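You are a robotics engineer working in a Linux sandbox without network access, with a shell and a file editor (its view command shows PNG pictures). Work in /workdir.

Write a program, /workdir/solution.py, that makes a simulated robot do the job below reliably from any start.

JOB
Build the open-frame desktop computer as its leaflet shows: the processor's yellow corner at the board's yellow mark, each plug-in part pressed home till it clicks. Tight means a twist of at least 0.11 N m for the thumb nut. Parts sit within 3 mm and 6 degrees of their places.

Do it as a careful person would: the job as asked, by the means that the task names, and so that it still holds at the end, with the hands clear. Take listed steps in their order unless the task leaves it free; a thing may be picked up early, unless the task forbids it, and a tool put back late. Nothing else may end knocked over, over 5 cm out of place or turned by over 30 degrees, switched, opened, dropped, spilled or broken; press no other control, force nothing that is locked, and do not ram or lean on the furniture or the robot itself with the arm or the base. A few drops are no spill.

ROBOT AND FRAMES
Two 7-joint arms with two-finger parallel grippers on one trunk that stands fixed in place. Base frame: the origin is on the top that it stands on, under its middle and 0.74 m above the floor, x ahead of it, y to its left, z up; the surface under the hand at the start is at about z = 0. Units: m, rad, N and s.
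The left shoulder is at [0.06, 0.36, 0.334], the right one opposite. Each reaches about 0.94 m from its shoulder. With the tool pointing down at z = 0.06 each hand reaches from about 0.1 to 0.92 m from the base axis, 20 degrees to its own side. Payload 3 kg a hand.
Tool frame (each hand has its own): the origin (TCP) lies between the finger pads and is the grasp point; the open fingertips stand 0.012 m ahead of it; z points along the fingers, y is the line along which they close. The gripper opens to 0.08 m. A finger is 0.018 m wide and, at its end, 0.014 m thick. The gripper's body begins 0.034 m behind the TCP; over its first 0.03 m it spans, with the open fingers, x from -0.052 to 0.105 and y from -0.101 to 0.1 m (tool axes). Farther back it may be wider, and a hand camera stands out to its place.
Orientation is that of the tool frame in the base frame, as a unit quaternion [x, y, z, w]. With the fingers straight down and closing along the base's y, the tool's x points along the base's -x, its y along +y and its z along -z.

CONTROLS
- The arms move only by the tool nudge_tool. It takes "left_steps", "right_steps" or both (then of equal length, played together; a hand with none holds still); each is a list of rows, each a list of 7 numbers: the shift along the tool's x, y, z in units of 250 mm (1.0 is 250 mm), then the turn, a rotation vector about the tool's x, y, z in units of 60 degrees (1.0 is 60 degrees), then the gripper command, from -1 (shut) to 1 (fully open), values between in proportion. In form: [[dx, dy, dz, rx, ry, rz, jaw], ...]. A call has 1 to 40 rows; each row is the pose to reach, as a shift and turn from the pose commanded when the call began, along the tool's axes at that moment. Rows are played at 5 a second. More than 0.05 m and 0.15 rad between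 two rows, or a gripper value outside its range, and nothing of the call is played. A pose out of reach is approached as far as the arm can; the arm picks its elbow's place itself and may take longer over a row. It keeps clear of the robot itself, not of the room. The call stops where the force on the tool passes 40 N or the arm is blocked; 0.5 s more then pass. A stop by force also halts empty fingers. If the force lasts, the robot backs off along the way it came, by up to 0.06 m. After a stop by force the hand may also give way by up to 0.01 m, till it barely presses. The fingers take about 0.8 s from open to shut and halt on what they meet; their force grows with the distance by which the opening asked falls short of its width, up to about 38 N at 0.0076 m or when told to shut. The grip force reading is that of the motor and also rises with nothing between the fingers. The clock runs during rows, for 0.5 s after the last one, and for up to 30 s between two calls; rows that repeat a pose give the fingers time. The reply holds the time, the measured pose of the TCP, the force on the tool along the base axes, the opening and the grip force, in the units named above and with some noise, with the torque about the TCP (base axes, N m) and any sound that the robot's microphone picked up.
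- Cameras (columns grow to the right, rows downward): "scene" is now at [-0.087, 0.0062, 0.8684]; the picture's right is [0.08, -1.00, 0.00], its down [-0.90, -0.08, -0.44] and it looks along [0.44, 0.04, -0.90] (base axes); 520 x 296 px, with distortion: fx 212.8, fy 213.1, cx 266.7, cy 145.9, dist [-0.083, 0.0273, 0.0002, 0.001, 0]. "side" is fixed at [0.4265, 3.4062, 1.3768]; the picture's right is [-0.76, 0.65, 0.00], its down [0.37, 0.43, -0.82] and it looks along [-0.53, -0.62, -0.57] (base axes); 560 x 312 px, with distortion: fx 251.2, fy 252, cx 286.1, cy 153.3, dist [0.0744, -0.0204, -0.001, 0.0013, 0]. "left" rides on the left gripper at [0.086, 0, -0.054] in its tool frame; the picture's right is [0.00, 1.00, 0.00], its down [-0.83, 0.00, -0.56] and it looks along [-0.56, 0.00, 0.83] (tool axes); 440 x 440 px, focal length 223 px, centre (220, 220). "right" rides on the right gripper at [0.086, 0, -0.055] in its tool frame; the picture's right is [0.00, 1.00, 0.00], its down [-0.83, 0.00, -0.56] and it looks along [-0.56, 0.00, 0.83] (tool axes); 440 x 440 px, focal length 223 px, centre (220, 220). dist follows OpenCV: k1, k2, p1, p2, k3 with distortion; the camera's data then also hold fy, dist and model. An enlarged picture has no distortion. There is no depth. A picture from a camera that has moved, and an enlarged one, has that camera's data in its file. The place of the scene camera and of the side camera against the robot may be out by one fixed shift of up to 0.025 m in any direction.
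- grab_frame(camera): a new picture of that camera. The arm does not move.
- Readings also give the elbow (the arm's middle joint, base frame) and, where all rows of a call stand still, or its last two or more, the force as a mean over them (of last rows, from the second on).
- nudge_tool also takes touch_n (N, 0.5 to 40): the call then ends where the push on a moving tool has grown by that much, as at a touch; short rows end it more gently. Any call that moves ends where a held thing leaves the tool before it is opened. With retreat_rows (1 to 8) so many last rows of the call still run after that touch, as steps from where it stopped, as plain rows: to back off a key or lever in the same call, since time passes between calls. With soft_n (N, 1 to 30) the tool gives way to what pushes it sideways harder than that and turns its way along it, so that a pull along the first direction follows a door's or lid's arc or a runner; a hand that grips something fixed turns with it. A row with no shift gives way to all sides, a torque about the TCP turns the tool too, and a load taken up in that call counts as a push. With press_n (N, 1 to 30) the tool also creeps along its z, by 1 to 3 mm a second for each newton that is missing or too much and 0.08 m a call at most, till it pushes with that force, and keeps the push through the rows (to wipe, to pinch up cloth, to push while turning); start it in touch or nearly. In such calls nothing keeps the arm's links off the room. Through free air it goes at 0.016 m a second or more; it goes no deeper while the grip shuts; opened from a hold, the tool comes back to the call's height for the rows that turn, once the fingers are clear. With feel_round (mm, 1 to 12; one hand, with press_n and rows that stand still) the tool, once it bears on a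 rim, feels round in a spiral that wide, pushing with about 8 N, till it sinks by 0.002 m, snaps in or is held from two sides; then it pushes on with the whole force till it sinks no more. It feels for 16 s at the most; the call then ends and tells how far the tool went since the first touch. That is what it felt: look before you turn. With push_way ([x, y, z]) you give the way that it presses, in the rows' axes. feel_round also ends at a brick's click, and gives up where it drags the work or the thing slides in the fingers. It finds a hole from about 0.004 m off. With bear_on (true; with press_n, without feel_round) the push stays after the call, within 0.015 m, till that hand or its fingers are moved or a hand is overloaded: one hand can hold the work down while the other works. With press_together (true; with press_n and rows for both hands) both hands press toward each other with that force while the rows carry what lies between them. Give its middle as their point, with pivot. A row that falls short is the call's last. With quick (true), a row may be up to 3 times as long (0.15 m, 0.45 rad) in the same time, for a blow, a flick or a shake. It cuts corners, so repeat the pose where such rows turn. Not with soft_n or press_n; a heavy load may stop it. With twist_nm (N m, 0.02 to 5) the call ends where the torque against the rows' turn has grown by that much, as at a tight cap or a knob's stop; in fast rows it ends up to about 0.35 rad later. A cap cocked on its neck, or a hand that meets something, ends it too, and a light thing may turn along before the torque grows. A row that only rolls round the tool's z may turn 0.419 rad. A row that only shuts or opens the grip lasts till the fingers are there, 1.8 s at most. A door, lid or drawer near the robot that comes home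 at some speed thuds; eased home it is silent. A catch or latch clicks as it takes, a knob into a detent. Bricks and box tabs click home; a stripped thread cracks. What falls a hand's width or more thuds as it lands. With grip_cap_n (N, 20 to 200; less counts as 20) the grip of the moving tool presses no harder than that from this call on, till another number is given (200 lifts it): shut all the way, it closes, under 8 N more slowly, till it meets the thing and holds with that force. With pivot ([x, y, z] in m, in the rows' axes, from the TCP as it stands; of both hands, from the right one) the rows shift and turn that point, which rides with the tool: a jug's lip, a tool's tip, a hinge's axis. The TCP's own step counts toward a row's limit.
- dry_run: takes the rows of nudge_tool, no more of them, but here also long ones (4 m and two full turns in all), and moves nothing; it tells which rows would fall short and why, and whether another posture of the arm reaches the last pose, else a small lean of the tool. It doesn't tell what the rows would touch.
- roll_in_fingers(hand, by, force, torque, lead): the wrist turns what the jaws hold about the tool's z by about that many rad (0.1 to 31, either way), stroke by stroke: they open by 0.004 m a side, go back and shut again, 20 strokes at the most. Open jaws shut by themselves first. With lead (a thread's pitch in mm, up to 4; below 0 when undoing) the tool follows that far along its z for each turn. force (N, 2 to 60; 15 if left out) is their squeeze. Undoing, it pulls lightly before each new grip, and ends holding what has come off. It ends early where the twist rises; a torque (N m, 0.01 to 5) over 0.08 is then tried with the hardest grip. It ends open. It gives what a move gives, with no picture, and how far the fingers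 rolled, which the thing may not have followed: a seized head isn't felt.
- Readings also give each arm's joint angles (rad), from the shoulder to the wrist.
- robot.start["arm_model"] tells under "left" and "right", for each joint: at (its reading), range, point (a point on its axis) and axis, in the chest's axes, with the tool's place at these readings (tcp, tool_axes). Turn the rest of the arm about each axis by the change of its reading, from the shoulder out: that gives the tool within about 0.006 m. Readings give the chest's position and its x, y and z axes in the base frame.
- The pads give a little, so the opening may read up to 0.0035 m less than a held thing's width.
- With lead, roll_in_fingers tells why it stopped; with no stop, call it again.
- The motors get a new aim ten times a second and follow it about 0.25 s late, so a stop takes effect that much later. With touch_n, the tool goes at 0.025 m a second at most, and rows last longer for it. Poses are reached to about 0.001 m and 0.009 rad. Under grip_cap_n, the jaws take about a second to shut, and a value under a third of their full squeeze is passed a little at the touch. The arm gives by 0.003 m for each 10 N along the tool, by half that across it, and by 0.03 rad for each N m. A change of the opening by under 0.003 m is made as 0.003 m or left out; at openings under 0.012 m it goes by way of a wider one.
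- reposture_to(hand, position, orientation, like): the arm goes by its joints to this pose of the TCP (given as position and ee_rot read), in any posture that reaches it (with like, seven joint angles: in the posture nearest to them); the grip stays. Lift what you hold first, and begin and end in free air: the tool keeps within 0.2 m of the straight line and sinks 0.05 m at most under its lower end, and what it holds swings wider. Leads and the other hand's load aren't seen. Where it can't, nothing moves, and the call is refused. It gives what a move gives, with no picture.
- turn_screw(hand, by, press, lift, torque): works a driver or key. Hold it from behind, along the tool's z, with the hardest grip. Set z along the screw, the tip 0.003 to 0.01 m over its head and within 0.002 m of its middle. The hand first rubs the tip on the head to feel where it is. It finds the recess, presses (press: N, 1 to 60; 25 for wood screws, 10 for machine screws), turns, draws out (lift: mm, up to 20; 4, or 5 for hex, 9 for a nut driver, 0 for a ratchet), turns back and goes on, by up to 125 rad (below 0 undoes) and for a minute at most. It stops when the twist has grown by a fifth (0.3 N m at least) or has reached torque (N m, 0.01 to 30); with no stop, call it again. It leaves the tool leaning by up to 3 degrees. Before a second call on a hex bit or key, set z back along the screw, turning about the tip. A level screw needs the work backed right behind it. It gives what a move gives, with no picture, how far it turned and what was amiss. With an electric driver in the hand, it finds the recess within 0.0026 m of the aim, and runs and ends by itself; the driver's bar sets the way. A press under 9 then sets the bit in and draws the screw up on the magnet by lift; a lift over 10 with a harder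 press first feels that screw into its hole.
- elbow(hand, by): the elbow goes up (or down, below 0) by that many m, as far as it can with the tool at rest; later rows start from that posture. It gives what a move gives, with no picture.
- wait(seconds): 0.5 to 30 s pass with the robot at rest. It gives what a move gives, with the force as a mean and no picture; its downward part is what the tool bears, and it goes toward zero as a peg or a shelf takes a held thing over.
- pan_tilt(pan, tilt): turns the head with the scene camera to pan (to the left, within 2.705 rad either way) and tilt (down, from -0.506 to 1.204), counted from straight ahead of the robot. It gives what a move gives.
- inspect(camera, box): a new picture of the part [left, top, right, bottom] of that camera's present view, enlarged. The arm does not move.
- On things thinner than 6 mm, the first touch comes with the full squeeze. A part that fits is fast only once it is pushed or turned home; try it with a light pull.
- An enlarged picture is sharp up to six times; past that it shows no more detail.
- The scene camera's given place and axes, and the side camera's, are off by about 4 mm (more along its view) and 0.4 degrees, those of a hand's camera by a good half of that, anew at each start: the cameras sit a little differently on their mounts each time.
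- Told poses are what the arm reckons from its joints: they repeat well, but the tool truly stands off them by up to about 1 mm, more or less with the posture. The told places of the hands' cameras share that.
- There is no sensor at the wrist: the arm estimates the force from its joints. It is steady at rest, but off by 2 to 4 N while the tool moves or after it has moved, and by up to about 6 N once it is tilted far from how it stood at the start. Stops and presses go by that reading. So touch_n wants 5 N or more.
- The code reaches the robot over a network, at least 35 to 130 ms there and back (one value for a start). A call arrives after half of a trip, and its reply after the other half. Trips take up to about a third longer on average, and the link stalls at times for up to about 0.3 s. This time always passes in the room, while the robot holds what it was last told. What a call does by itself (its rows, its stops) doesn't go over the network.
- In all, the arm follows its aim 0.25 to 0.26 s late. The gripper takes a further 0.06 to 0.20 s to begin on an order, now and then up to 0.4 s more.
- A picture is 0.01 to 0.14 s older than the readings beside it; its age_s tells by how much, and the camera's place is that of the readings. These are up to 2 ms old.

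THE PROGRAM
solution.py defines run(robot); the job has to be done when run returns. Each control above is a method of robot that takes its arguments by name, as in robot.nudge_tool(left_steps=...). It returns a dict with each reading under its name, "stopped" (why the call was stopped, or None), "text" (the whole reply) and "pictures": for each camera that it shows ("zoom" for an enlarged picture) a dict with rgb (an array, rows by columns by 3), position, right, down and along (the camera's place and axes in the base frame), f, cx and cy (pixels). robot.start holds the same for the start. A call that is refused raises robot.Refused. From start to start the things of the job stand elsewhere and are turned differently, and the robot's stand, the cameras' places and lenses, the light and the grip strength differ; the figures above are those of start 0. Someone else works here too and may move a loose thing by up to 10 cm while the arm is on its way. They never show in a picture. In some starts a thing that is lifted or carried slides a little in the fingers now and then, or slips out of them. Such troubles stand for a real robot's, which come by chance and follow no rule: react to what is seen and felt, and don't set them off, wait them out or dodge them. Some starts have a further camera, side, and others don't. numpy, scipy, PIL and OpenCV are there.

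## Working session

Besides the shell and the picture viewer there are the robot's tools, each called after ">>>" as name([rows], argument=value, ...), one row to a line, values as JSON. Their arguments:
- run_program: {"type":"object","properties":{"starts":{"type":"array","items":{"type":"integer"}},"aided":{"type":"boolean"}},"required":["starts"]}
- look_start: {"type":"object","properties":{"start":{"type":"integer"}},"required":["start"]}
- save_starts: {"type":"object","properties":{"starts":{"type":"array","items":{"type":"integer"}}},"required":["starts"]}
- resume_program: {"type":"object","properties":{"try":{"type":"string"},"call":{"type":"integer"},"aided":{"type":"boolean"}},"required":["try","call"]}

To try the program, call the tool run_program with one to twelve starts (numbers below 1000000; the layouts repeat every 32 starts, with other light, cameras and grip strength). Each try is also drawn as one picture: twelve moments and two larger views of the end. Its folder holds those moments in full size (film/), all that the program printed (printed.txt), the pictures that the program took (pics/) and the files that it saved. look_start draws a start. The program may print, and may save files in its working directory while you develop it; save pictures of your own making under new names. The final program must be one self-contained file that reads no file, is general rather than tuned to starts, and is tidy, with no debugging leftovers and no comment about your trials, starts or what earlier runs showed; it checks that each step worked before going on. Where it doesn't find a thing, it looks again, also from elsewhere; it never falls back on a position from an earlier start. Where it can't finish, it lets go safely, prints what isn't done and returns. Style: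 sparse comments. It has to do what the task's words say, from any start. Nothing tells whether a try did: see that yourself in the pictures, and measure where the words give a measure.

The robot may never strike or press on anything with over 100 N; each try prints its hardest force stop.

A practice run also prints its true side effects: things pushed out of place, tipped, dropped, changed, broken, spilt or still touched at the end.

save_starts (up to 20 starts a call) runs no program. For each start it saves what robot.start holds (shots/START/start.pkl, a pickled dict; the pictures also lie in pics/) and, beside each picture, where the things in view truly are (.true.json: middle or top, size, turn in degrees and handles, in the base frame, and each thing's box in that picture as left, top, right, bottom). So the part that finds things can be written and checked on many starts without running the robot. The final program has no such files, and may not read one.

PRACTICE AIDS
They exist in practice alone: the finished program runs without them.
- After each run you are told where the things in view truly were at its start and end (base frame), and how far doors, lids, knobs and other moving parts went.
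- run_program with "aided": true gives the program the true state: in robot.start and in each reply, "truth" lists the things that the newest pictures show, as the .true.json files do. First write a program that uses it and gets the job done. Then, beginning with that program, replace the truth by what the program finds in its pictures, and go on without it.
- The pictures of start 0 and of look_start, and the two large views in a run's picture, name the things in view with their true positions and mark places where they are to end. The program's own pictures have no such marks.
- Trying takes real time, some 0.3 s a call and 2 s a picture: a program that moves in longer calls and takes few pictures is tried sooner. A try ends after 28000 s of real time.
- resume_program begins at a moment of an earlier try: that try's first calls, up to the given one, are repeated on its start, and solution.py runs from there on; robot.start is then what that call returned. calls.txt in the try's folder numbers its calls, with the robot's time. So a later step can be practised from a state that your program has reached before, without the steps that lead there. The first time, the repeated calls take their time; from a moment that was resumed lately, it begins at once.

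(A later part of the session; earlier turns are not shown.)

>>> run_program(starts=[129,131,133,135,137,139,141,142])

```text
start 129: the program ran to its end; ended at 3024 s after 1785 calls; force stops 0; side effects: none; picture: runs/053_start129/film.png
truly, at the start (base frame, m): open computer frame middle [0.353, -0.061, 0.019], turned -88.0 degrees; main board middle [0.33, 0.17, 0.036], turned -90.0 degrees; brass spacer middle [0.449, 0.104, 0.007], turned 180.0 degrees; brass spacer middle [0.591, 0.228, 0.007], turned 123.0 degrees; brass spacer middle [0.512, 0.227, 0.007], turned -122.0 degrees; processor middle [0.509, 0.148, 0.002], turned 168.0 degrees; memory module middle [0.365, -0.293, 0.026], turned -87.0 degrees; memory module middle [0.367, -0.331, 0.026], turned -87.0 degrees; graphics card middle [0.452, -0.553, 0.014], turned -33.0 degrees; wireless card middle [0.413, -0.463, 0.025], turned -87.0 degrees; power module middle [0.394, -0.374, 0.029], turned -87.0 degrees; drive module middle [0.556, -0.32, 0.007], turned -73.0 degrees; heat sink middle [0.53, -0.076, 0.02], turned -86.0 degrees; cooling fan middle [0.528, -0.212, 0.007], turned -80.0 degrees; computer leaflet middle [0.684, -0.024, 0.133], turned -90.0 degrees; processor block middle [0.531, 0.02, 0.007], turned -90.0 degrees
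truly, at the end (base frame, m): open computer frame middle [0.352, -0.061, 0.019], turned -88.0 degrees; main board middle [0.351, -0.062, 0.042], turned -88.0 degrees; brass spacer middle [0.273, 0.011, 0.019], turned -178.0 degrees; brass spacer middle [0.431, -0.134, 0.019], turned 86.0 degrees; brass spacer middle [0.425, 0.017, 0.019], turned -130.0 degrees; processor middle [0.363, -0.051, 0.034], turned -87.0 degrees; thumb nut middle [0.431, -0.134, 0.034], turned 84.0 degrees; thumb nut middle [0.425, 0.018, 0.034], turned -172.0 degrees; thumb nut middle [0.279, -0.14, 0.034], turned -64.0 degrees; memory module middle [0.357, -0.098, 0.048], turned -88.0 degrees; memory module middle [0.357, -0.119, 0.048], turned -88.0 degrees; graphics card middle [0.273, -0.07, 0.067], turned -88.0 degrees; wireless card middle [0.421, -0.023, 0.047], turned -88.0 degrees; boot stick middle [0.424, -0.063, 0.053], turned -88.0 degrees; power module middle [0.358, -0.139, 0.052], turned -88.0 degrees; power button module middle [0.309, -0.14, 0.043], turned 92.0 degrees
The graphics card slipped out of the fingers; looking for it.
[]

start 131: the program ran to its end; ended at 2369 s after 1354 calls; force stops 3, the hardest at 55 N; side effects: none; picture: runs/053_start131/film.png
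truly, at the start (base frame, m): open computer frame middle [0.298, 0.05, 0.019], turned -87.0 degrees; main board middle [0.3, 0.276, 0.036], turned -91.0 degrees; brass spacer middle [0.445, 0.435, 0.007], turned 63.0 degrees; brass spacer middle [0.365, 0.398, 0.007], turned 114.0 degrees; processor middle [0.438, 0.289, 0.002], turned -105.0 degrees; thumb nut middle [0.572, 0.31, 0.005], turned 175.0 degrees; thumb nut middle [0.543, 0.356, 0.005], turned 123.0 degrees; memory module middle [0.34, -0.183, 0.026], turned -88.0 degrees; memory module middle [0.342, -0.221, 0.026], turned -88.0 degrees; graphics card middle [0.028, -0.186, 0.01], turned 154.0 degrees; power module middle [0.369, -0.264, 0.029], turned -88.0 degrees; power button module middle [0.12, 0.015, 0.008], turned -16.0 degrees; drive module middle [0.482, -0.18, 0.007], turned -110.0 degrees; heat sink middle [0.475, 0.041, 0.02], turned -88.0 degrees; cooling fan middle [0.481, -0.078, 0.007], turned -104.0 degrees; computer leaflet middle [0.633, 0.04, 0.133], turned -90.0 degrees
truly, at the end (base frame, m): open computer frame middle [0.296, 0.051, 0.019], turned -87.0 degrees; main board middle [0.297, 0.05, 0.042], turned -87.0 degrees; brass spacer middle [0.225, -0.028, 0.019], turned 57.0 degrees; brass spacer middle [0.368, 0.132, 0.019], turned 28.0 degrees; processor middle [0.438, 0.289, 0.002], turned -105.0 degrees; thumb nut middle [0.368, 0.131, 0.034], turned 12.0 degrees; thumb nut middle [0.543, 0.356, 0.005], turned 123.0 degrees; thumb nut middle [0.461, 0.2, 0.007], turned 153.0 degrees; memory module middle [0.34, -0.183, 0.026], turned -88.0 degrees; memory module middle [0.342, -0.221, 0.026], turned -88.0 degrees; graphics card middle [0.028, -0.186, 0.01],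 turned 154.0 degrees; wireless card middle [0.386, -0.354, 0.025], turned -88.0 degrees; boot stick middle [0.338, -0.356, 0.03], turned -88.0 degrees; power module middle [0.369, -0.264, 0.029], turned -88.0 degrees; power button module middle [0.12, 0.015, 0.008], turned -16.0 degrees; drive module middle [0.482, -0.18, 0.007], turned -110.0 degrees
The thumb nut slipped out of the fingers; looking for it.
The thumb nut slipped out of the fingers; looking for it.
Stopped: the thumb nut would not go in 13
[]

start 133: the program ran to its end; ended at 2714 s after 1627 calls; force stops 0; side effects: none; picture: runs/053_start133/film.png
truly, at the start (base frame, m): open computer frame middle [0.362, 0.026, 0.019], turned -94.0 degrees; main board middle [0.325, 0.314, 0.036], turned -93.0 degrees; brass spacer middle [0.623, 0.323, 0.007], turned -44.0 degrees; brass spacer middle [0.543, 0.256, 0.007], turned -21.0 degrees; brass spacer middle [0.455, 0.283, 0.007], turned -69.0 degrees; processor middle [0.538, 0.169, 0.002], turned 146.0 degrees; thumb nut middle [0.445, 0.365, 0.005], turned -167.0 degrees; thumb nut middle [0.483, 0.209, 0.005], turned 173.0 degrees; memory module middle [0.402, -0.191, 0.026], turned -89.0 degrees; memory module middle [0.403, -0.229, 0.026], turned -89.0 degrees; graphics card middle [0.079, -0.17, 0.01], turned 82.0 degrees; wireless card middle [0.444, -0.363, 0.025], turned -89.0 degrees; boot stick middle [0.395, -0.364, 0.03], turned -89.0 degrees; power module middle [0.429, -0.273, 0.029], turned -89.0 degrees; power button module middle [0.183, 0.01, 0.008], turned -115.0 degrees; drive module middle [0.622, -0.239, 0.007], turned -112.0 degrees
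truly, at the end (base frame, m): open computer frame middle [0.361, 0.03, 0.019], turned -95.0 degrees; main board middle [0.36, 0.03, 0.042], turned -95.0 degrees; brass spacer middle [0.429, -0.053, 0.019], turned 5.0 degrees; brass spacer middle [0.278, -0.039, 0.019], turned -26.0 degrees; brass spacer middle [0.443, 0.099, 0.019], turned -84.0 degrees; processor middle [0.373, 0.038, 0.034], turned -95.0 degrees; thumb nut middle [0.443, 0.099, 0.034], turned -49.0 degrees; thumb nut middle [0.43, -0.052, 0.034], turned 55.0 degrees; thumb nut middle [0.278, -0.039, 0.034], turned 11.0 degrees; thumb nut middle [0.291, 0.112, 0.034], turned 93.0 degrees; memory module middle [0.361, -0.007, 0.048], turned -95.0 degrees; memory module middle [0.359, -0.027, 0.048], turned -95.0 degrees; graphics card middle [0.282, 0.031, 0.067], turned -95.0 degrees; wireless card middle [0.435, 0.059, 0.047], turned -95.0 degrees; boot stick middle [0.432, 0.019, 0.053], turned -95.0 degrees; power module middle [0.357, -0.047, 0.052], turned -95.0 degrees
[]

start 135: the program ran to its end; ended at 7171 s after 3513 calls; force stops 0; side effects: none; picture: runs/053_start135/film.png
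truly, at the start (base frame, m): open computer frame middle [0.297, -0.141, 0.019], turned 1.0 degrees; main board middle [0.318, 0.131, 0.036], turned -95.0 degrees; processor middle [0.484, -0.024, 0.016], turned -5.0 degrees; memory module middle [0.346, -0.292, 0.026], turned -90.0 degrees; memory module middle [0.346, -0.33, 0.026], turned -90.0 degrees; graphics card middle [0.394, -0.575, 0.01], turned -162.0 degrees; wireless card middle [0.384, -0.465, 0.025], turned -90.0 degrees; boot stick middle [0.336, -0.465, 0.03], turned -90.0 degrees; power module middle [0.371, -0.375, 0.029], turned -90.0 degrees; power button module middle [0.264, -0.365, 0.016], turned -52.0 degrees; drive module middle [0.544, -0.423, 0.007], turned -173.0 degrees; heat sink middle [0.476, -0.124, 0.02], turned -82.0 degrees; cooling fan middle [0.48, -0.23, 0.007], turned -90.0 degrees; computer leaflet middle [0.633, -0.11, 0.133], turned -90.0 degrees; processor block middle [0.477, -0.037, 0.007], turned -68.0 degrees; card holder middle [0.311, -0.38, 0.01], turned -90.0 degrees
truly, at the end (base frame, m): open computer frame middle [0.295, -0.141, 0.019], turned 0.0 degrees; main board middle [0.296, -0.14, 0.042], turned 0.0 degrees; brass spacer middle [0.372, -0.216, 0.019], turned 72.0 degrees; brass spacer middle [0.22, -0.217, 0.019], turned 178.0 degrees; thumb nut middle [0.372, -0.216, 0.034], turned 147.0 degrees; thumb nut middle [0.37, -0.064, 0.034], turned 32.0 degrees; thumb nut middle [0.22, -0.217, 0.034], turned 70.0 degrees; thumb nut middle [0.219, -0.065, 0.034], turned -36.0 degrees; memory module middle [0.332, -0.136, 0.048], turned 0.0 degrees; memory module middle [0.353, -0.136, 0.048], turned 0.0 degrees; graphics card middle [0.302, -0.219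, 0.067], turned 0.0 degrees; wireless card middle [0.259, -0.069, 0.047], turned 1.0 degrees; boot stick middle [0.299, -0.067, 0.054], turned 1.0 degrees; power module middle [0.373, -0.136, 0.052], turned 0.0 degrees; power button module middle [0.372, -0.186, 0.043], turned -180.0 degrees; drive module middle [0.282, -0.187, 0.038], turned 0.0 degrees
The spacer slipped out of the fingers; looking for it.
The spacer slipped out of the fingers; looking for it.
[]

start 137: the program ran to its end; ended at 3088 s after 1806 calls; force stops 0; side effects: none; picture: runs/053_start137/film.png
truly, at the start (base frame, m): open computer frame middle [0.332, -0.067, 0.019], turned -88.0 degrees; main board middle [0.353, 0.198, 0.036], turned -90.0 degrees; processor middle [0.496, 0.114, 0.002], turned -116.0 degrees; thumb nut middle [0.631, 0.289, 0.005], turned 173.0 degrees; memory module middle [0.389, -0.24, 0.026], turned -89.0 degrees; memory module middle [0.39, -0.278, 0.026], turned -89.0 degrees; graphics card middle [0.615, -0.408, 0.01], turned 126.0 degrees; wireless card middle [0.431, -0.412, 0.025], turned -89.0 degrees; boot stick middle [0.383, -0.413, 0.03], turned -89.0 degrees; power module middle [0.416, -0.323, 0.029], turned -89.0 degrees; power button module middle [0.244, -0.332, 0.016], turned 156.0 degrees; drive module middle [0.309, -0.517, 0.007], turned 50.0 degrees; heat sink middle [0.534, -0.078, 0.02], turned -89.0 degrees; cooling fan middle [0.521, -0.153, 0.007], turned -84.0 degrees; card holder middle [0.356, -0.329, 0.01], turned -89.0 degrees; computer leaflet middle [0.683, -0.06, 0.133], turned -90.0 degrees
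truly, at the end (base frame, m): open computer frame middle [0.329, -0.065, 0.019], turned -88.0 degrees; main board middle [0.329, -0.065, 0.042], turned -88.0 degrees; processor middle [0.341, -0.054, 0.034], turned -88.0 degrees; thumb nut middle [0.256, -0.143, 0.034], turned -15.0 degrees; thumb nut middle [0.408, -0.139, 0.034], turned 75.0 degrees; thumb nut middle [0.403, 0.013, 0.034], turned -31.0 degrees; memory module middle [0.334, -0.101, 0.048], turned -88.0 degrees; memory module middle [0.334, -0.122, 0.048], turned -89.0 degrees; graphics card middle [0.251, -0.072, 0.067], turned -88.0 degrees; wireless card middle [0.4, -0.027, 0.047], turned -88.0 degrees; boot stick middle [0.402, -0.067, 0.053], turned -88.0 degrees; power module middle [0.335, -0.142, 0.052], turned 92.0 degrees; power button module middle [0.285, -0.142, 0.043], turned -88.0 degrees; drive module middle [0.281, -0.052, 0.038], turned 92.0 degrees; heat sink middle [0.34, -0.055, 0.056], turned -88.0 degrees; cooling fan middle [0.34, -0.055, 0.077], turned -88.0 degrees
[]

start 139: the program ran to its end; ended at 2788 s after 1658 calls; force stops 0; side effects: none; picture: runs/053_start139/film.png
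truly, at the start (base frame, m): open computer frame middle [0.364, -0.055, 0.019], turned -88.0 degrees; main board middle [0.326, 0.176, 0.036], turned -92.0 degrees; brass spacer middle [0.528, 0.258, 0.007], turned 69.0 degrees; processor middle [0.456, 0.199, 0.002], turned 5.0 degrees; thumb nut middle [0.527, 0.101, 0.005], turned -93.0 degrees; thumb nut middle [0.562, 0.071, 0.005], turned 4.0 degrees; thumb nut middle [0.521, 0.35, 0.005], turned -57.0 degrees; memory module middle [0.396, -0.242, 0.026], turned -90.0 degrees; memory module middle [0.396, -0.28, 0.026], turned -90.0 degrees; graphics card middle [0.151, -0.194, 0.01], turned -18.0 degrees; wireless card middle [0.434, -0.415, 0.025], turned -90.0 degrees; boot stick middle [0.386, -0.415, 0.03], turned -90.0 degrees; power module middle [0.421, -0.325, 0.029], turned -90.0 degrees; drive module middle [0.569, -0.32, 0.007], turned 54.0 degrees; heat sink middle [0.541, -0.065, 0.02], turned -90.0 degrees; cooling fan middle [0.537, -0.179, 0.007], turned 164.0 degrees
truly, at the end (base frame, m): open computer frame middle [0.362, -0.055, 0.019], turned -88.0 degrees; main board middle [0.362, -0.055, 0.042], turned -88.0 degrees; brass spacer middle [0.436, 0.024, 0.019], turned 70.0 degrees; processor middle [0.374, -0.045, 0.034], turned -88.0 degrees; thumb nut middle [0.29, -0.134, 0.034], turned -90.0 degrees; thumb nut middle [0.435, 0.024, 0.034], turned 165.0 degrees; thumb nut middle [0.441, -0.128, 0.034], turned -163.0 degrees; memory module middle [0.367, -0.091, 0.048], turned -88.0 degrees; memory module middle [0.368, -0.112, 0.048], turned -88.0 degrees; graphics card middle [0.284, -0.063, 0.067], turned -88.0 degrees; wireless card middle [0.432, -0.016, 0.047], turned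 -88.0 degrees; boot stick middle [0.435, -0.056, 0.053], turned -88.0 degrees; power module middle [0.369, -0.132, 0.052], turned -88.0 degrees; power button module middle [0.319, -0.133, 0.043], turned -87.0 degrees; drive module middle [0.315, -0.043, 0.038], turned 92.0 degrees; heat sink middle [0.374, -0.044, 0.056], turned -88.0 degrees
The memory module slipped out of the fingers; looking for it.
[]

start 141: the program ran to its end; ended at 2943 s after 1684 calls; force stops 0; side effects: none; picture: runs/053_start141/film.png
truly, at the start (base frame, m): open computer frame middle [0.319, -0.009, 0.019], turned -91.0 degrees; main board middle [0.273, 0.257, 0.036], turned -96.0 degrees; processor middle [0.415, 0.183, 0.002], turned -109.0 degrees; thumb nut middle [0.438, 0.265, 0.005], turned -29.0 degrees; thumb nut middle [0.453, 0.319, 0.005], turned -99.0 degrees; memory module middle [0.357, -0.202, 0.026], turned -89.0 degrees; memory module middle [0.358, -0.24, 0.026], turned -89.0 degrees; graphics card middle [0.14, -0.193, 0.014], turned -176.0 degrees; wireless card middle [0.399, -0.374, 0.025], turned -89.0 degrees; boot stick middle [0.351, -0.375, 0.03], turned -89.0 degrees; power module middle [0.384, -0.284, 0.029], turned -89.0 degrees; power button module middle [0.211, -0.329, 0.016], turned 158.0 degrees; drive module middle [0.244, -0.472, 0.007], turned -61.0 degrees; heat sink middle [0.491, -0.015, 0.02], turned -90.0 degrees; cooling fan middle [0.48, -0.129, 0.007], turned -91.0 degrees; computer leaflet middle [0.633, -0.01, 0.133], turned -90.0 degrees
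truly, at the end (base frame, m): open computer frame middle [0.317, -0.005, 0.019], turned -92.0 degrees; main board middle [0.317, -0.005, 0.042], turned -92.0 degrees; processor middle [0.329, 0.004, 0.034], turned -92.0 degrees; thumb nut middle [0.396, 0.068, 0.034], turned 160.0 degrees; thumb nut middle [0.238, -0.078, 0.034], turned -114.0 degrees; thumb nut middle [0.39, -0.084, 0.034], turned -139.0 degrees; memory module middle [0.319, -0.041, 0.048], turned -92.0 degrees; memory module middle [0.318, -0.062, 0.048], turned -92.0 degrees; graphics card middle [0.238, -0.007, 0.067], turned -92.0 degrees; wireless card middle [0.39, 0.028, 0.047], turned -93.0 degrees; boot stick middle [0.389, -0.012, 0.053], turned -92.0 degrees; power module middle [0.317, -0.082, 0.052], turned -93.0 degrees; power button module middle [0.267, -0.078, 0.043], turned -93.0 degrees; drive module middle [0.27, 0.011, 0.038], turned 88.0 degrees; heat sink middle [0.329, 0.004, 0.056], turned -93.0 degrees; cooling fan middle [0.329, 0.004, 0.077], turned -92.0 degrees
The fan slipped out of the fingers; looking for it.
The memory module slipped out of the fingers; looking for it.
[]

start 142: the program ran to its end; ended at 4849 s after 2715 calls; force stops 3, the hardest at 40 N; side effects: none; picture: runs/053_start142/film.png
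truly, at the start (base frame, m): open computer frame middle [0.353, 0.032, 0.019], turned -89.0 degrees; main board middle [0.324, 0.317, 0.036], turned -100.0 degrees; brass spacer middle [0.451, 0.327, 0.007], turned -130.0 degrees; brass spacer middle [0.487, 0.09, 0.007], turned -18.0 degrees; processor middle [0.507, 0.186, 0.01], turned 79.0 degrees; thumb nut middle [0.501, 0.268, 0.005], turned -143.0 degrees; thumb nut middle [0.519, 0.333, 0.005], turned -120.0 degrees; memory module middle [0.428, -0.138, 0.026], turned -93.0 degrees; memory module middle [0.425, -0.176, 0.026], turned -93.0 degrees; graphics card middle [0.242, -0.26, 0.014], turned -94.0 degrees; power module middle [0.448, -0.222, 0.029], turned -93.0 degrees; power button module middle [0.158, 0.117, 0.008], turned 72.0 degrees; drive module middle [0.547, -0.274, 0.007], turned 81.0 degrees; heat sink middle [0.594, 0.359, 0.02], turned 30.0 degrees; cooling fan middle [0.518, -0.008, 0.007], turned 67.0 degrees; processor block middle [0.519, 0.146, 0.007], turned -115.0 degrees
truly, at the end (base frame, m): open computer frame middle [0.352, 0.03, 0.019], turned -88.0 degrees; main board middle [0.352, 0.03, 0.042], turned -88.0 degrees; brass spacer middle [0.279, -0.049, 0.019], turned -138.0 degrees; brass spacer middle [0.426, 0.108, 0.019], turned -18.0 degrees; processor middle [0.364, 0.04, 0.034], turned -88.0 degrees; thumb nut middle [0.431, -0.043, 0.034], turned -132.0 degrees; thumb nut middle [0.426, 0.109, 0.034], turned -21.0 degrees; thumb nut middle [0.279, -0.049, 0.034], turned -118.0 degrees; memory module middle [0.358, -0.027, 0.048], turned -88.0 degrees; memory module middle [0.359, -0.013, 0.046], turned -88.0 degrees; graphics card middle [0.274, 0.022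, 0.067], turned -88.0 degrees; wireless card middle [0.423, 0.068, 0.047], turned -88.0 degrees; boot stick middle [0.425, 0.028, 0.053], turned -88.0 degrees; power module middle [0.359, -0.047, 0.053], turned -88.0 degrees; power button module middle [0.309, -0.048, 0.043], turned 92.0 degrees; drive module middle [0.305, 0.042, 0.038], turned 92.0 degrees
[]
```

```bash
cd /workdir && python3 ev.py 053; grep -n "SHOVE\|shoves\|HOLDS FAST\|TROUBLE\|TOPPLE\|STOPPED" runs/053_start*/log.txt | cut -c1-220
```

```text
053_start129 spacer:p.a memory:p.LpppDLh. button:hh. card:pLpDLhSLh.
053_start131 spacer:ppgDgLpgpg. spacer:pLp. nut:pDSLpDLpDLpDLpDLpDLpDLhFggFgFggggg.LpDLpDLpDLpDLpDLpDL STOPPED
053_start133 spacer:pLp. nut:p.a nut:p.a memory:p.LLh.
053_start135 spacer:p.a spacer:pSLpMpMpMpMpMpMpMpMpMRpDLpMpMpMpMpMpMpMpMpMRpDLpMpMpMpMpMpMpMpMpMRpDLpMpMpMpMpMpMpMpMpMRpDLpMpMpMpMpMpMpMpMpMRpDLhDLpDLpDLhSLpLp. main board:p.a drive:p.aa heat sink:pLp. memory:p.a memory:p.LpMpMppMpMpMpMpMpMRhhDLpMpMpMpMpMpMpMpMpMRppppppDLpMpMpMpMRpppppppDLpMpMpMpMRpppDLpMpLpMLh. button:ppp. card:h.aa
053_start137 spacer:pLp. spacer:p.B. memory:p.LLp. button:pDLh.
053_start139 nut:pLp. memory:p.LpSLLh.
053_start141 nut:p.a fan:pSLp. memory:pSLp. memory:p.LLp. button:pgDgLh. card:pDLh.
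053_start142 spacer:p.a spacer:pFgp. processor:ppDLp. memory:p.a memory:p.Lp.LpMpFgpppMpMpMpMpMRpDLpMpMpMpMppMpMpMpMRhhDLppMpLpMpMpMpMpMpMpMpMpMRpDLpMpLpMpMpDLhF.F!!pLpMpMpMpMppMppDLh. button:pp.
runs/053_start129/log.txt:509:TOPPLE memory module
runs/053_start131/log.txt:635:STOPPED the thumb nut would not go in Traceback (most recent call last):
runs/053_start133/log.txt:539:TOPPLE memory module
runs/053_start133/log.txt:568:shoves 4.8,4.8
runs/053_start133/log.txt:569:SHOVE right 269.2,-15.6,63.8,-180.0,0.0,-95.4 69.7,-6.6,-0.0
runs/053_start135/log.txt:1134:TOPPLE memory module
runs/053_start135/log.txt:1566:shoves 5.3,5.5
runs/053_start135/log.txt:1567:SHOVE left 351.1,-227.3,50.3,180.0,0.0,179.4 0.7,70.0,0.0
runs/053_start137/log.txt:553:TOPPLE memory module
runs/053_start137/log.txt:577:shoves 5.1,4.9
runs/053_start137/log.txt:578:SHOVE right 425.2,-115.2,62.9,180.0,0.0,-88.4 -70.0,-2.0,0.0
runs/053_start139/log.txt:508:TOPPLE memory module
runs/053_start139/log.txt:558:shoves 5.8,5.5
runs/053_start139/log.txt:559:SHOVE right 453.1,-107.6,52.7,180.0,0.0,-88.0 -70.0,-2.5,0.0
runs/053_start141/log.txt:545:TOPPLE memory module
runs/053_start141/log.txt:569:shoves 4.9,4.9
runs/053_start141/log.txt:570:SHOVE right 408.9,-61.8,62.7,180.0,0.0,-92.4 -69.9,2.9,0.0
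runs/053_start142/log.txt:569:TOPPLE memory module
```

```bash
cd /workdir && sed -n 283,546p dev/p7_job.py
```

```text
            log('plan', thing.part.name, plan.cost, arm.side, 'grip', show(grip.T), 'depth', grip.depth, 'open', plan.opening, show(plan.tool), plan.second and show(plan.second.T))  #dbg
            thing.put(plan.tool @ inv(grip.T), thing.on)
            if self.grasp(arm, thing, grip, plan.opening):
                arm.move(shifted(arm.aim, z=30), touch_n=25)
                arm.rise()
                if grip.rough:
                    self.moves += 1
                    self.put_down(arm)
                self.regard(arm)
                return arm if plan.second is None else self.hand_over(arm, seat)
        if seat is self.seats[0] and not thing.doubtful:
            self.make_room(thing)
        if thing.on is None:
            self.shove(thing)
        raise Trouble(f'no grip on the {thing.part.name}')

    def shove(self, thing):
        """Slides the thing out of a cramped place, to be found anew; returns only if there is no way to do so."""
        arm, tool, shift = Planner(self.bench, thing).shove()
        if arm and self.viewpoint(arm, tool, 30):
            log('SHOVE', arm.side, show(tool), shift)  #dbg
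            arm.open_to(0)
            if self.come_near(arm, tool @ pose(z=-30)):
                if arm.move(tool, step=4, touch_n=7):
                    arm.move(shifted(tool, *shift), step=4, touch_n=7)
                thing.put(shifted(thing.T, *(arm.T - tool)[:2, 3]), None)
                arm.move(arm.aim @ pose(z=-40), step=8)
                raise Lost

    def make_room(self, thing):
        """Lays aside the loose part that keeps the hand from the thing."""
        needed = {seat.part for seat in self.seats} - {PAD}
        loose = [other for other in self.bench.things
                 if other is not thing and other.part in needed and not other.fitted]
        loose.sort(key=lambda other: other.part.shape.distance(apply(inv(other.T), thing.points)).min())
        self.bench.refused = []
        for other in loose[:3]:
            if Planner(self.bench, thing, without=[other]).rough().arm:
                log('MAKE ROOM', other.part.name)  #dbg
                seat = next(seat for seat in self.seats[::-1] if seat.part is other.part)
                self.put_down(self.take(other, seat), thing)

    def examine(self, arm, thing, grip, opening):
        """Looks at the thing and its neighbours from two places; tells whether the grip still suits."""
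        planned, back = thing.T @ grip.T, grip.depth + 18
        leans = (7, 14, 21) if thing.part in (PROCESSOR, CARD) and thing.on is None else ()
        views, offered = [arm.frame_on(thing.points, 14)], thing.on is arm.other
        if not (offered or self.locate(thing, views, 9, leans) or self.locate(thing, views, 12, (), 4)):
            if thing.on is self.bench.holder and self.bench.find_base(thing.on) > 4:
                return False
            raise Lost
        thing.doubtful = False
        for other in self.bench.things:
            if (other is not thing and other.on is None and other.part is not REST and other.part.radius < 100
                    and clearance(hand_shape(round(opening)), planned, [(other.part.shape, other.T)]) < 5):
                self.locate(other, [arm.frame_on(other.points, 10)], 4.5)
        tool = thing.T @ grip.T
        if not near(tool, planned, 20, 14):
            return False
        if not self.come_near(arm, tool @ pose(z=-back)):
            self.bench.refused.append((arm, tool))
            return False
        if not self.locate(thing, views + [arm.frame_on(thing.points, 8)], 3):
            if offered:
                return False
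            raise Lost
        tool = thing.T @ grip.T
        log('room', room_for(tool, opening, self.bench.standing(thing)))  #dbg
        if offered and between(arm.other.grip, grip) < -1:
            return False
        return near(tool, planned, 20, 14) and room_for(tool, opening, self.bench.standing(thing)) > -0.3

    def grasp(self, arm, thing, grip, opening):
        arm.open_to(max(opening, 50))
        if self.viewpoint(arm, thing.T @ grip.T, grip.depth + 18):
            if not self.examine(arm, thing, grip, opening):
                return False
            tool = thing.T @ grip.T
            arm.open_to(opening)
            arm.move(tool @ pose(z=-grip.depth - 6), tool, step=4, touch_n=7)
            if near(arm.T, tool, np.clip(0.3 * grip.depth, 1.5, 3.5), 2):
                self.ease(arm)
                arm.open_to(0)
                log('width', arm.width, 'for', grip.width, 'N', arm.squeeze, untwist(inv(tool) @ arm.T)[:3])  #dbg
                askew = 4 if thing.on is arm.other else 1.5
                if (-0.6 * grip.width if grip.rough else -3.5) < arm.width - grip.width < askew:
                    self.attach(arm, thing, grip)
                    return True
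                if arm.width < 0.7 and thing.on is not arm.other:
                    self.bench.refused.append((arm, tool))
                    arm.open_to(opening)
                    arm.move(arm.aim @ pose(z=-grip.depth - 18), step=8)
                    raise Lost
                arm.open_to(opening)
            log('MISSED', untwist(inv(tool) @ arm.T))  #dbg
            arm.move(arm.aim @ pose(z=-grip.depth - 18), step=8)
        self.bench.refused.append((arm, thing.T @ grip.T))
        return False

    def attach(self, arm, thing, grip):
        """The pads centre the part and square it."""
        off = untwist(inv(arm.T) @ thing.T @ grip.T) * (1, 0, 1, 0, thing.part.radius > 15, 0)
        thing.origin, arm.attitude = (thing.origin, arm.home) if thing.on is arm.other else (thing.T, arm.aim)
        thing.local, thing.on = twist(off) @ inv(grip.T), arm
        if grip.rough:
            thing.local = shifted(thing.local, y=-apply(thing.local, thing.part.body.mean(1))[1])

    def hand_over(self, giver, seat):
        thing, taker = giver.held, giver.other
        seconds = Planner(self.bench, thing).seconds(seat, taker)
        for attempt in range(4):
            cost, grip = min(((cost + tightness(between(giver.grip, second) + 0.7), second)
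                              for cost, second in seconds),
                             key=lambda pair: pair[0], default=(np.inf, None))
            taker.park()
            before, meetings = thing.local, self.meetings(giver, grip) if np.isfinite(cost) else []
            if not meetings:
                break
            T, q = meetings[attempt % len(meetings)]
            if not giver.go(T @ inv(before), q):
                continue
            self.regard(giver)
            steady = near(before, thing.local, 15, 10) and between(giver.grip, grip) > -0.7
            if steady and self.grasp(taker, thing, grip, grip.width + 10):
                giver.open_to(loosened(giver.width + 2))
                giver.move(giver.aim @ pose(z=-40), step=8)
                giver.glide(giver.aim @ pose(z=-70))
                giver.park()
                self.regard(taker)
                return taker
        taker.park()
        self.put_down(giver)

    def meetings(self, giver, grip):
        """Poses of the held part at which the other hand can take it, with the giver's joint angles."""
        thing, taker = giver.held, giver.other
        turns = Rotation.random(4000, random_state=0).as_matrix()
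        liking = sum(turns @ G[:3, 2] @ unit(np.array([0.3, -np.sign(arm.home[1, 3]), -1]))
                     for arm, G in ((giver, inv(thing.local)), (taker, grip.T)))
        options = []
        for k, i in enumerate(np.argsort(-liking)[:240:8]):
            T = pose(380 + 60 * (k % 2), 0, 220 + 60 * (k % 3))
            T[:3, :3] = turns[i]
            T = T @ pose(*-thing.part.shape.middle)
            cost, q = giver.posture(T @ inv(thing.local), giver.space(taker.q), True, False)
            if q is not None:
                options.append((cost + taker.posture(T @ grip.T, taker.space(q, False), False, False)[0], T, q))
        options.sort(key=lambda option: option[0])
        log('meetings', np.array([o[0] for o in options]))  #dbg
        return [(T, q) for cost, T, q in options[:3] if np.isfinite(cost)]

    def put_down(self, arm, away=None):
        """Lays the held part on a free patch of the bench, to be found anew; if it can, as it was picked up."""
        thing, bench = arm.held, self.bench
        log('PUT DOWN', thing.part.name)  #dbg
        bench.use(arm)
        spots = np.r_[300.0, 0, 10] + grid((260, 500, 0), 20)
        free = np.min([box_distance(spots, *b) for b in bench.boxes() + bench.room]
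                      + [ball_distance(spots, STAND) - 100], 0)
        stretch = np.maximum(0, np.abs(norm(spots[:, None, :2] - SHOULDERS, axis=-1) - 490) - 150).sum(1)
        liking = np.minimum(free - thing.part.radius, 70) - norm(spots[:, :2] - arm.T[:2, 3], axis=1) / 20 - stretch / 6
        if away:
            liking += np.minimum(0, norm(spots - away.middle, axis=1) - thing.part.radius - 130)
        for attitude in arm.attitude, arm.home:
            tools = (self.laying(arm, attitude, spot) for spot in spots[np.argsort(-liking)[:120:4]])
            for tool in itertools.islice((tool for tool in tools if tool is not None), 4):
                self.lay(arm, tool)
        self.lay(arm, thing.origin @ arm.grip.T, 12)
        raise Trouble(f'no place to lay the {thing.part.name} down')

    def lay(self, arm, tool, wider=30):
        """Lowers the held part till it touches and lets it go; returns only if the hand can't get there."""
        thing = arm.held
        if arm.go(shifted(tool, z=70)):
            arm.move(shifted(tool, z=20), step=8, touch_n=10)
            arm.move(shifted(tool, z=-12), step=3, touch_n=6)
            arm.open_to(arm.width + wider)
            thing.put(thing.T, None)
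            arm.move(shifted(arm.aim, z=50), step=10)
            raise Lost

    def laying(self, arm, attitude, spot):
        """The tool's best pose for laying the held part on that spot."""
        thing, options, opening = arm.held, [], min(80, arm.width + 30)
        planner, shape = Planner(self.bench, thing), thing.part.shape
        for turn in range(0, 360, 30):
            tool = pose(rz=turn) @ attitude
            tool[:3, 3] = spot * (1, 1, 0) - tool[:3, :3] @ apply(thing.local, shape.middle)
            tool[2, 3] -= apply(tool @ thing.local, shape.points)[:, 2].min()
            room = min(room_for(shifted(tool, z=8), opening, planner.things),
                       clearance(shape, tool @ thing.local, planner.things))
            options.append((tightness(room - 4), None, tool))
        cost, _, tool = planner.easiest(arm, options)
        return tool if cost < 7 else None

    # ---- setting

    def align(self, arm, seat, doubtful):
        """Brings the held part over its seat; gives the height at which the hand has to let go."""
        thing, base, sure = arm.held, seat.base, doubtful and seat.base.part is FRAME
        if sure:
            self.bench.find_base(base)
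        for _ in range(4):
            planner = Planner(self.bench, thing, 2.0)
            cost, rise, tool = planner.easiest(arm, planner.endings(arm.grip, seat))
            if tool is None or planner.refusals(arm, tool) and cost > planner.least(seat, arm.other) + 2:
                break
            seat.local = inv(base.T) @ tool @ thing.local
            points, before = apply(seat.T, thing.part.shape.points), thing.local
            stance = seat.mouth + 24, LOOKOUTS
            if thing.part is BOARD:  # held aside, it uncovers two studs and an edge of the frame
                stance = 75, [way * thing.local[:2, 0] + (15, 0) for way in (55, 40, 0)]
            if not self.viewpoint(arm, tool, *stance):
                self.bench.refused.append((arm, tool))
                continue
            views = [arm.frame_on(points, 45)]
            if not self.find_seat(seat, views, not sure):
                sure = True
                self.bench.find_base(base)
                continue
            self.regard(arm)
            if not self.come_near(arm, self.tool_at(arm, seat, seat.mouth + 16)):
                self.bench.refused.append((arm, tool))
                continue
            self.find_seat(seat, views + [arm.frame_on(points, 45)])
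            if thing.part in (SPACER, NUT) and not self.find_stud(arm, seat) and not sure:
                sure = True
                self.bench.find_base(base)
                continue
            self.regard(arm)
            if doubtful or thing.part in (MEMORY, CARD):
                self.side_look(arm, seat)
            if near(before, thing.local, 5, 3):
                log('rise', rise, 'depth', self.depth(arm))  #dbg
                return rise
        self.put_down(arm)

    def find_seat(self, seat, views, wary=False):
        """Corrects the pose of the seat's base; tells whether it is about where it was. The bare frame shows too little
        from close by to be followed far."""
        base, place, shape = seat.base, seat.T[:3, 3], self.bench.laden(seat.base, views)
        level = shifted(base.T, z=BOARD_ON_FRAME * (base.part is BOARD) - base.T[2, 3])

        def best(angles, reach, grain):
            guesses = [turned(level, place, rz=angle) for angle in angles]
            return search(shape, guesses, views, grid((reach, reach, 0), grain), (3, 3, 1, 0, 0, 1),
                          'table', grain, pose(*place))

        fit = best([0], 6, 1.5)
        wide = best(range(-8, 9, 2), 24, 2) if wary or base.part is BOARD else fit
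        log('base', fit.score, (fit.T @ seat.local - seat.T)[:3, 3], show(fit.T)[[0, 1, 2, 5]], *(['wide', wide.score, (wide.T @ seat.local - seat.T)[:3, 3]] * int(wide.score > fit.score + 0.03)))  #dbg
        if wide.score > fit.score + 0.03:
            if base.part is FRAME and not near(fit.T @ seat.local, wide.T @ seat.local, 3, 2):
                return False
            fit = wide
        dump('base', self.robot, views, base.part.shape, base.T, fit.T)  #dbg
        if fit.score > 0.29:
            base.put(fit.T, base.on)
        return fit.score > 0.29

    def side_look(self, arm, seat):
        """The other hand looks from the side how the held part stands over its seat."""
        other, thing, base, space, options = arm.other, arm.held, seat.base, arm.other.space(), []
        target = apply(seat.T, (0, 0, seat.mouth + 15))
```

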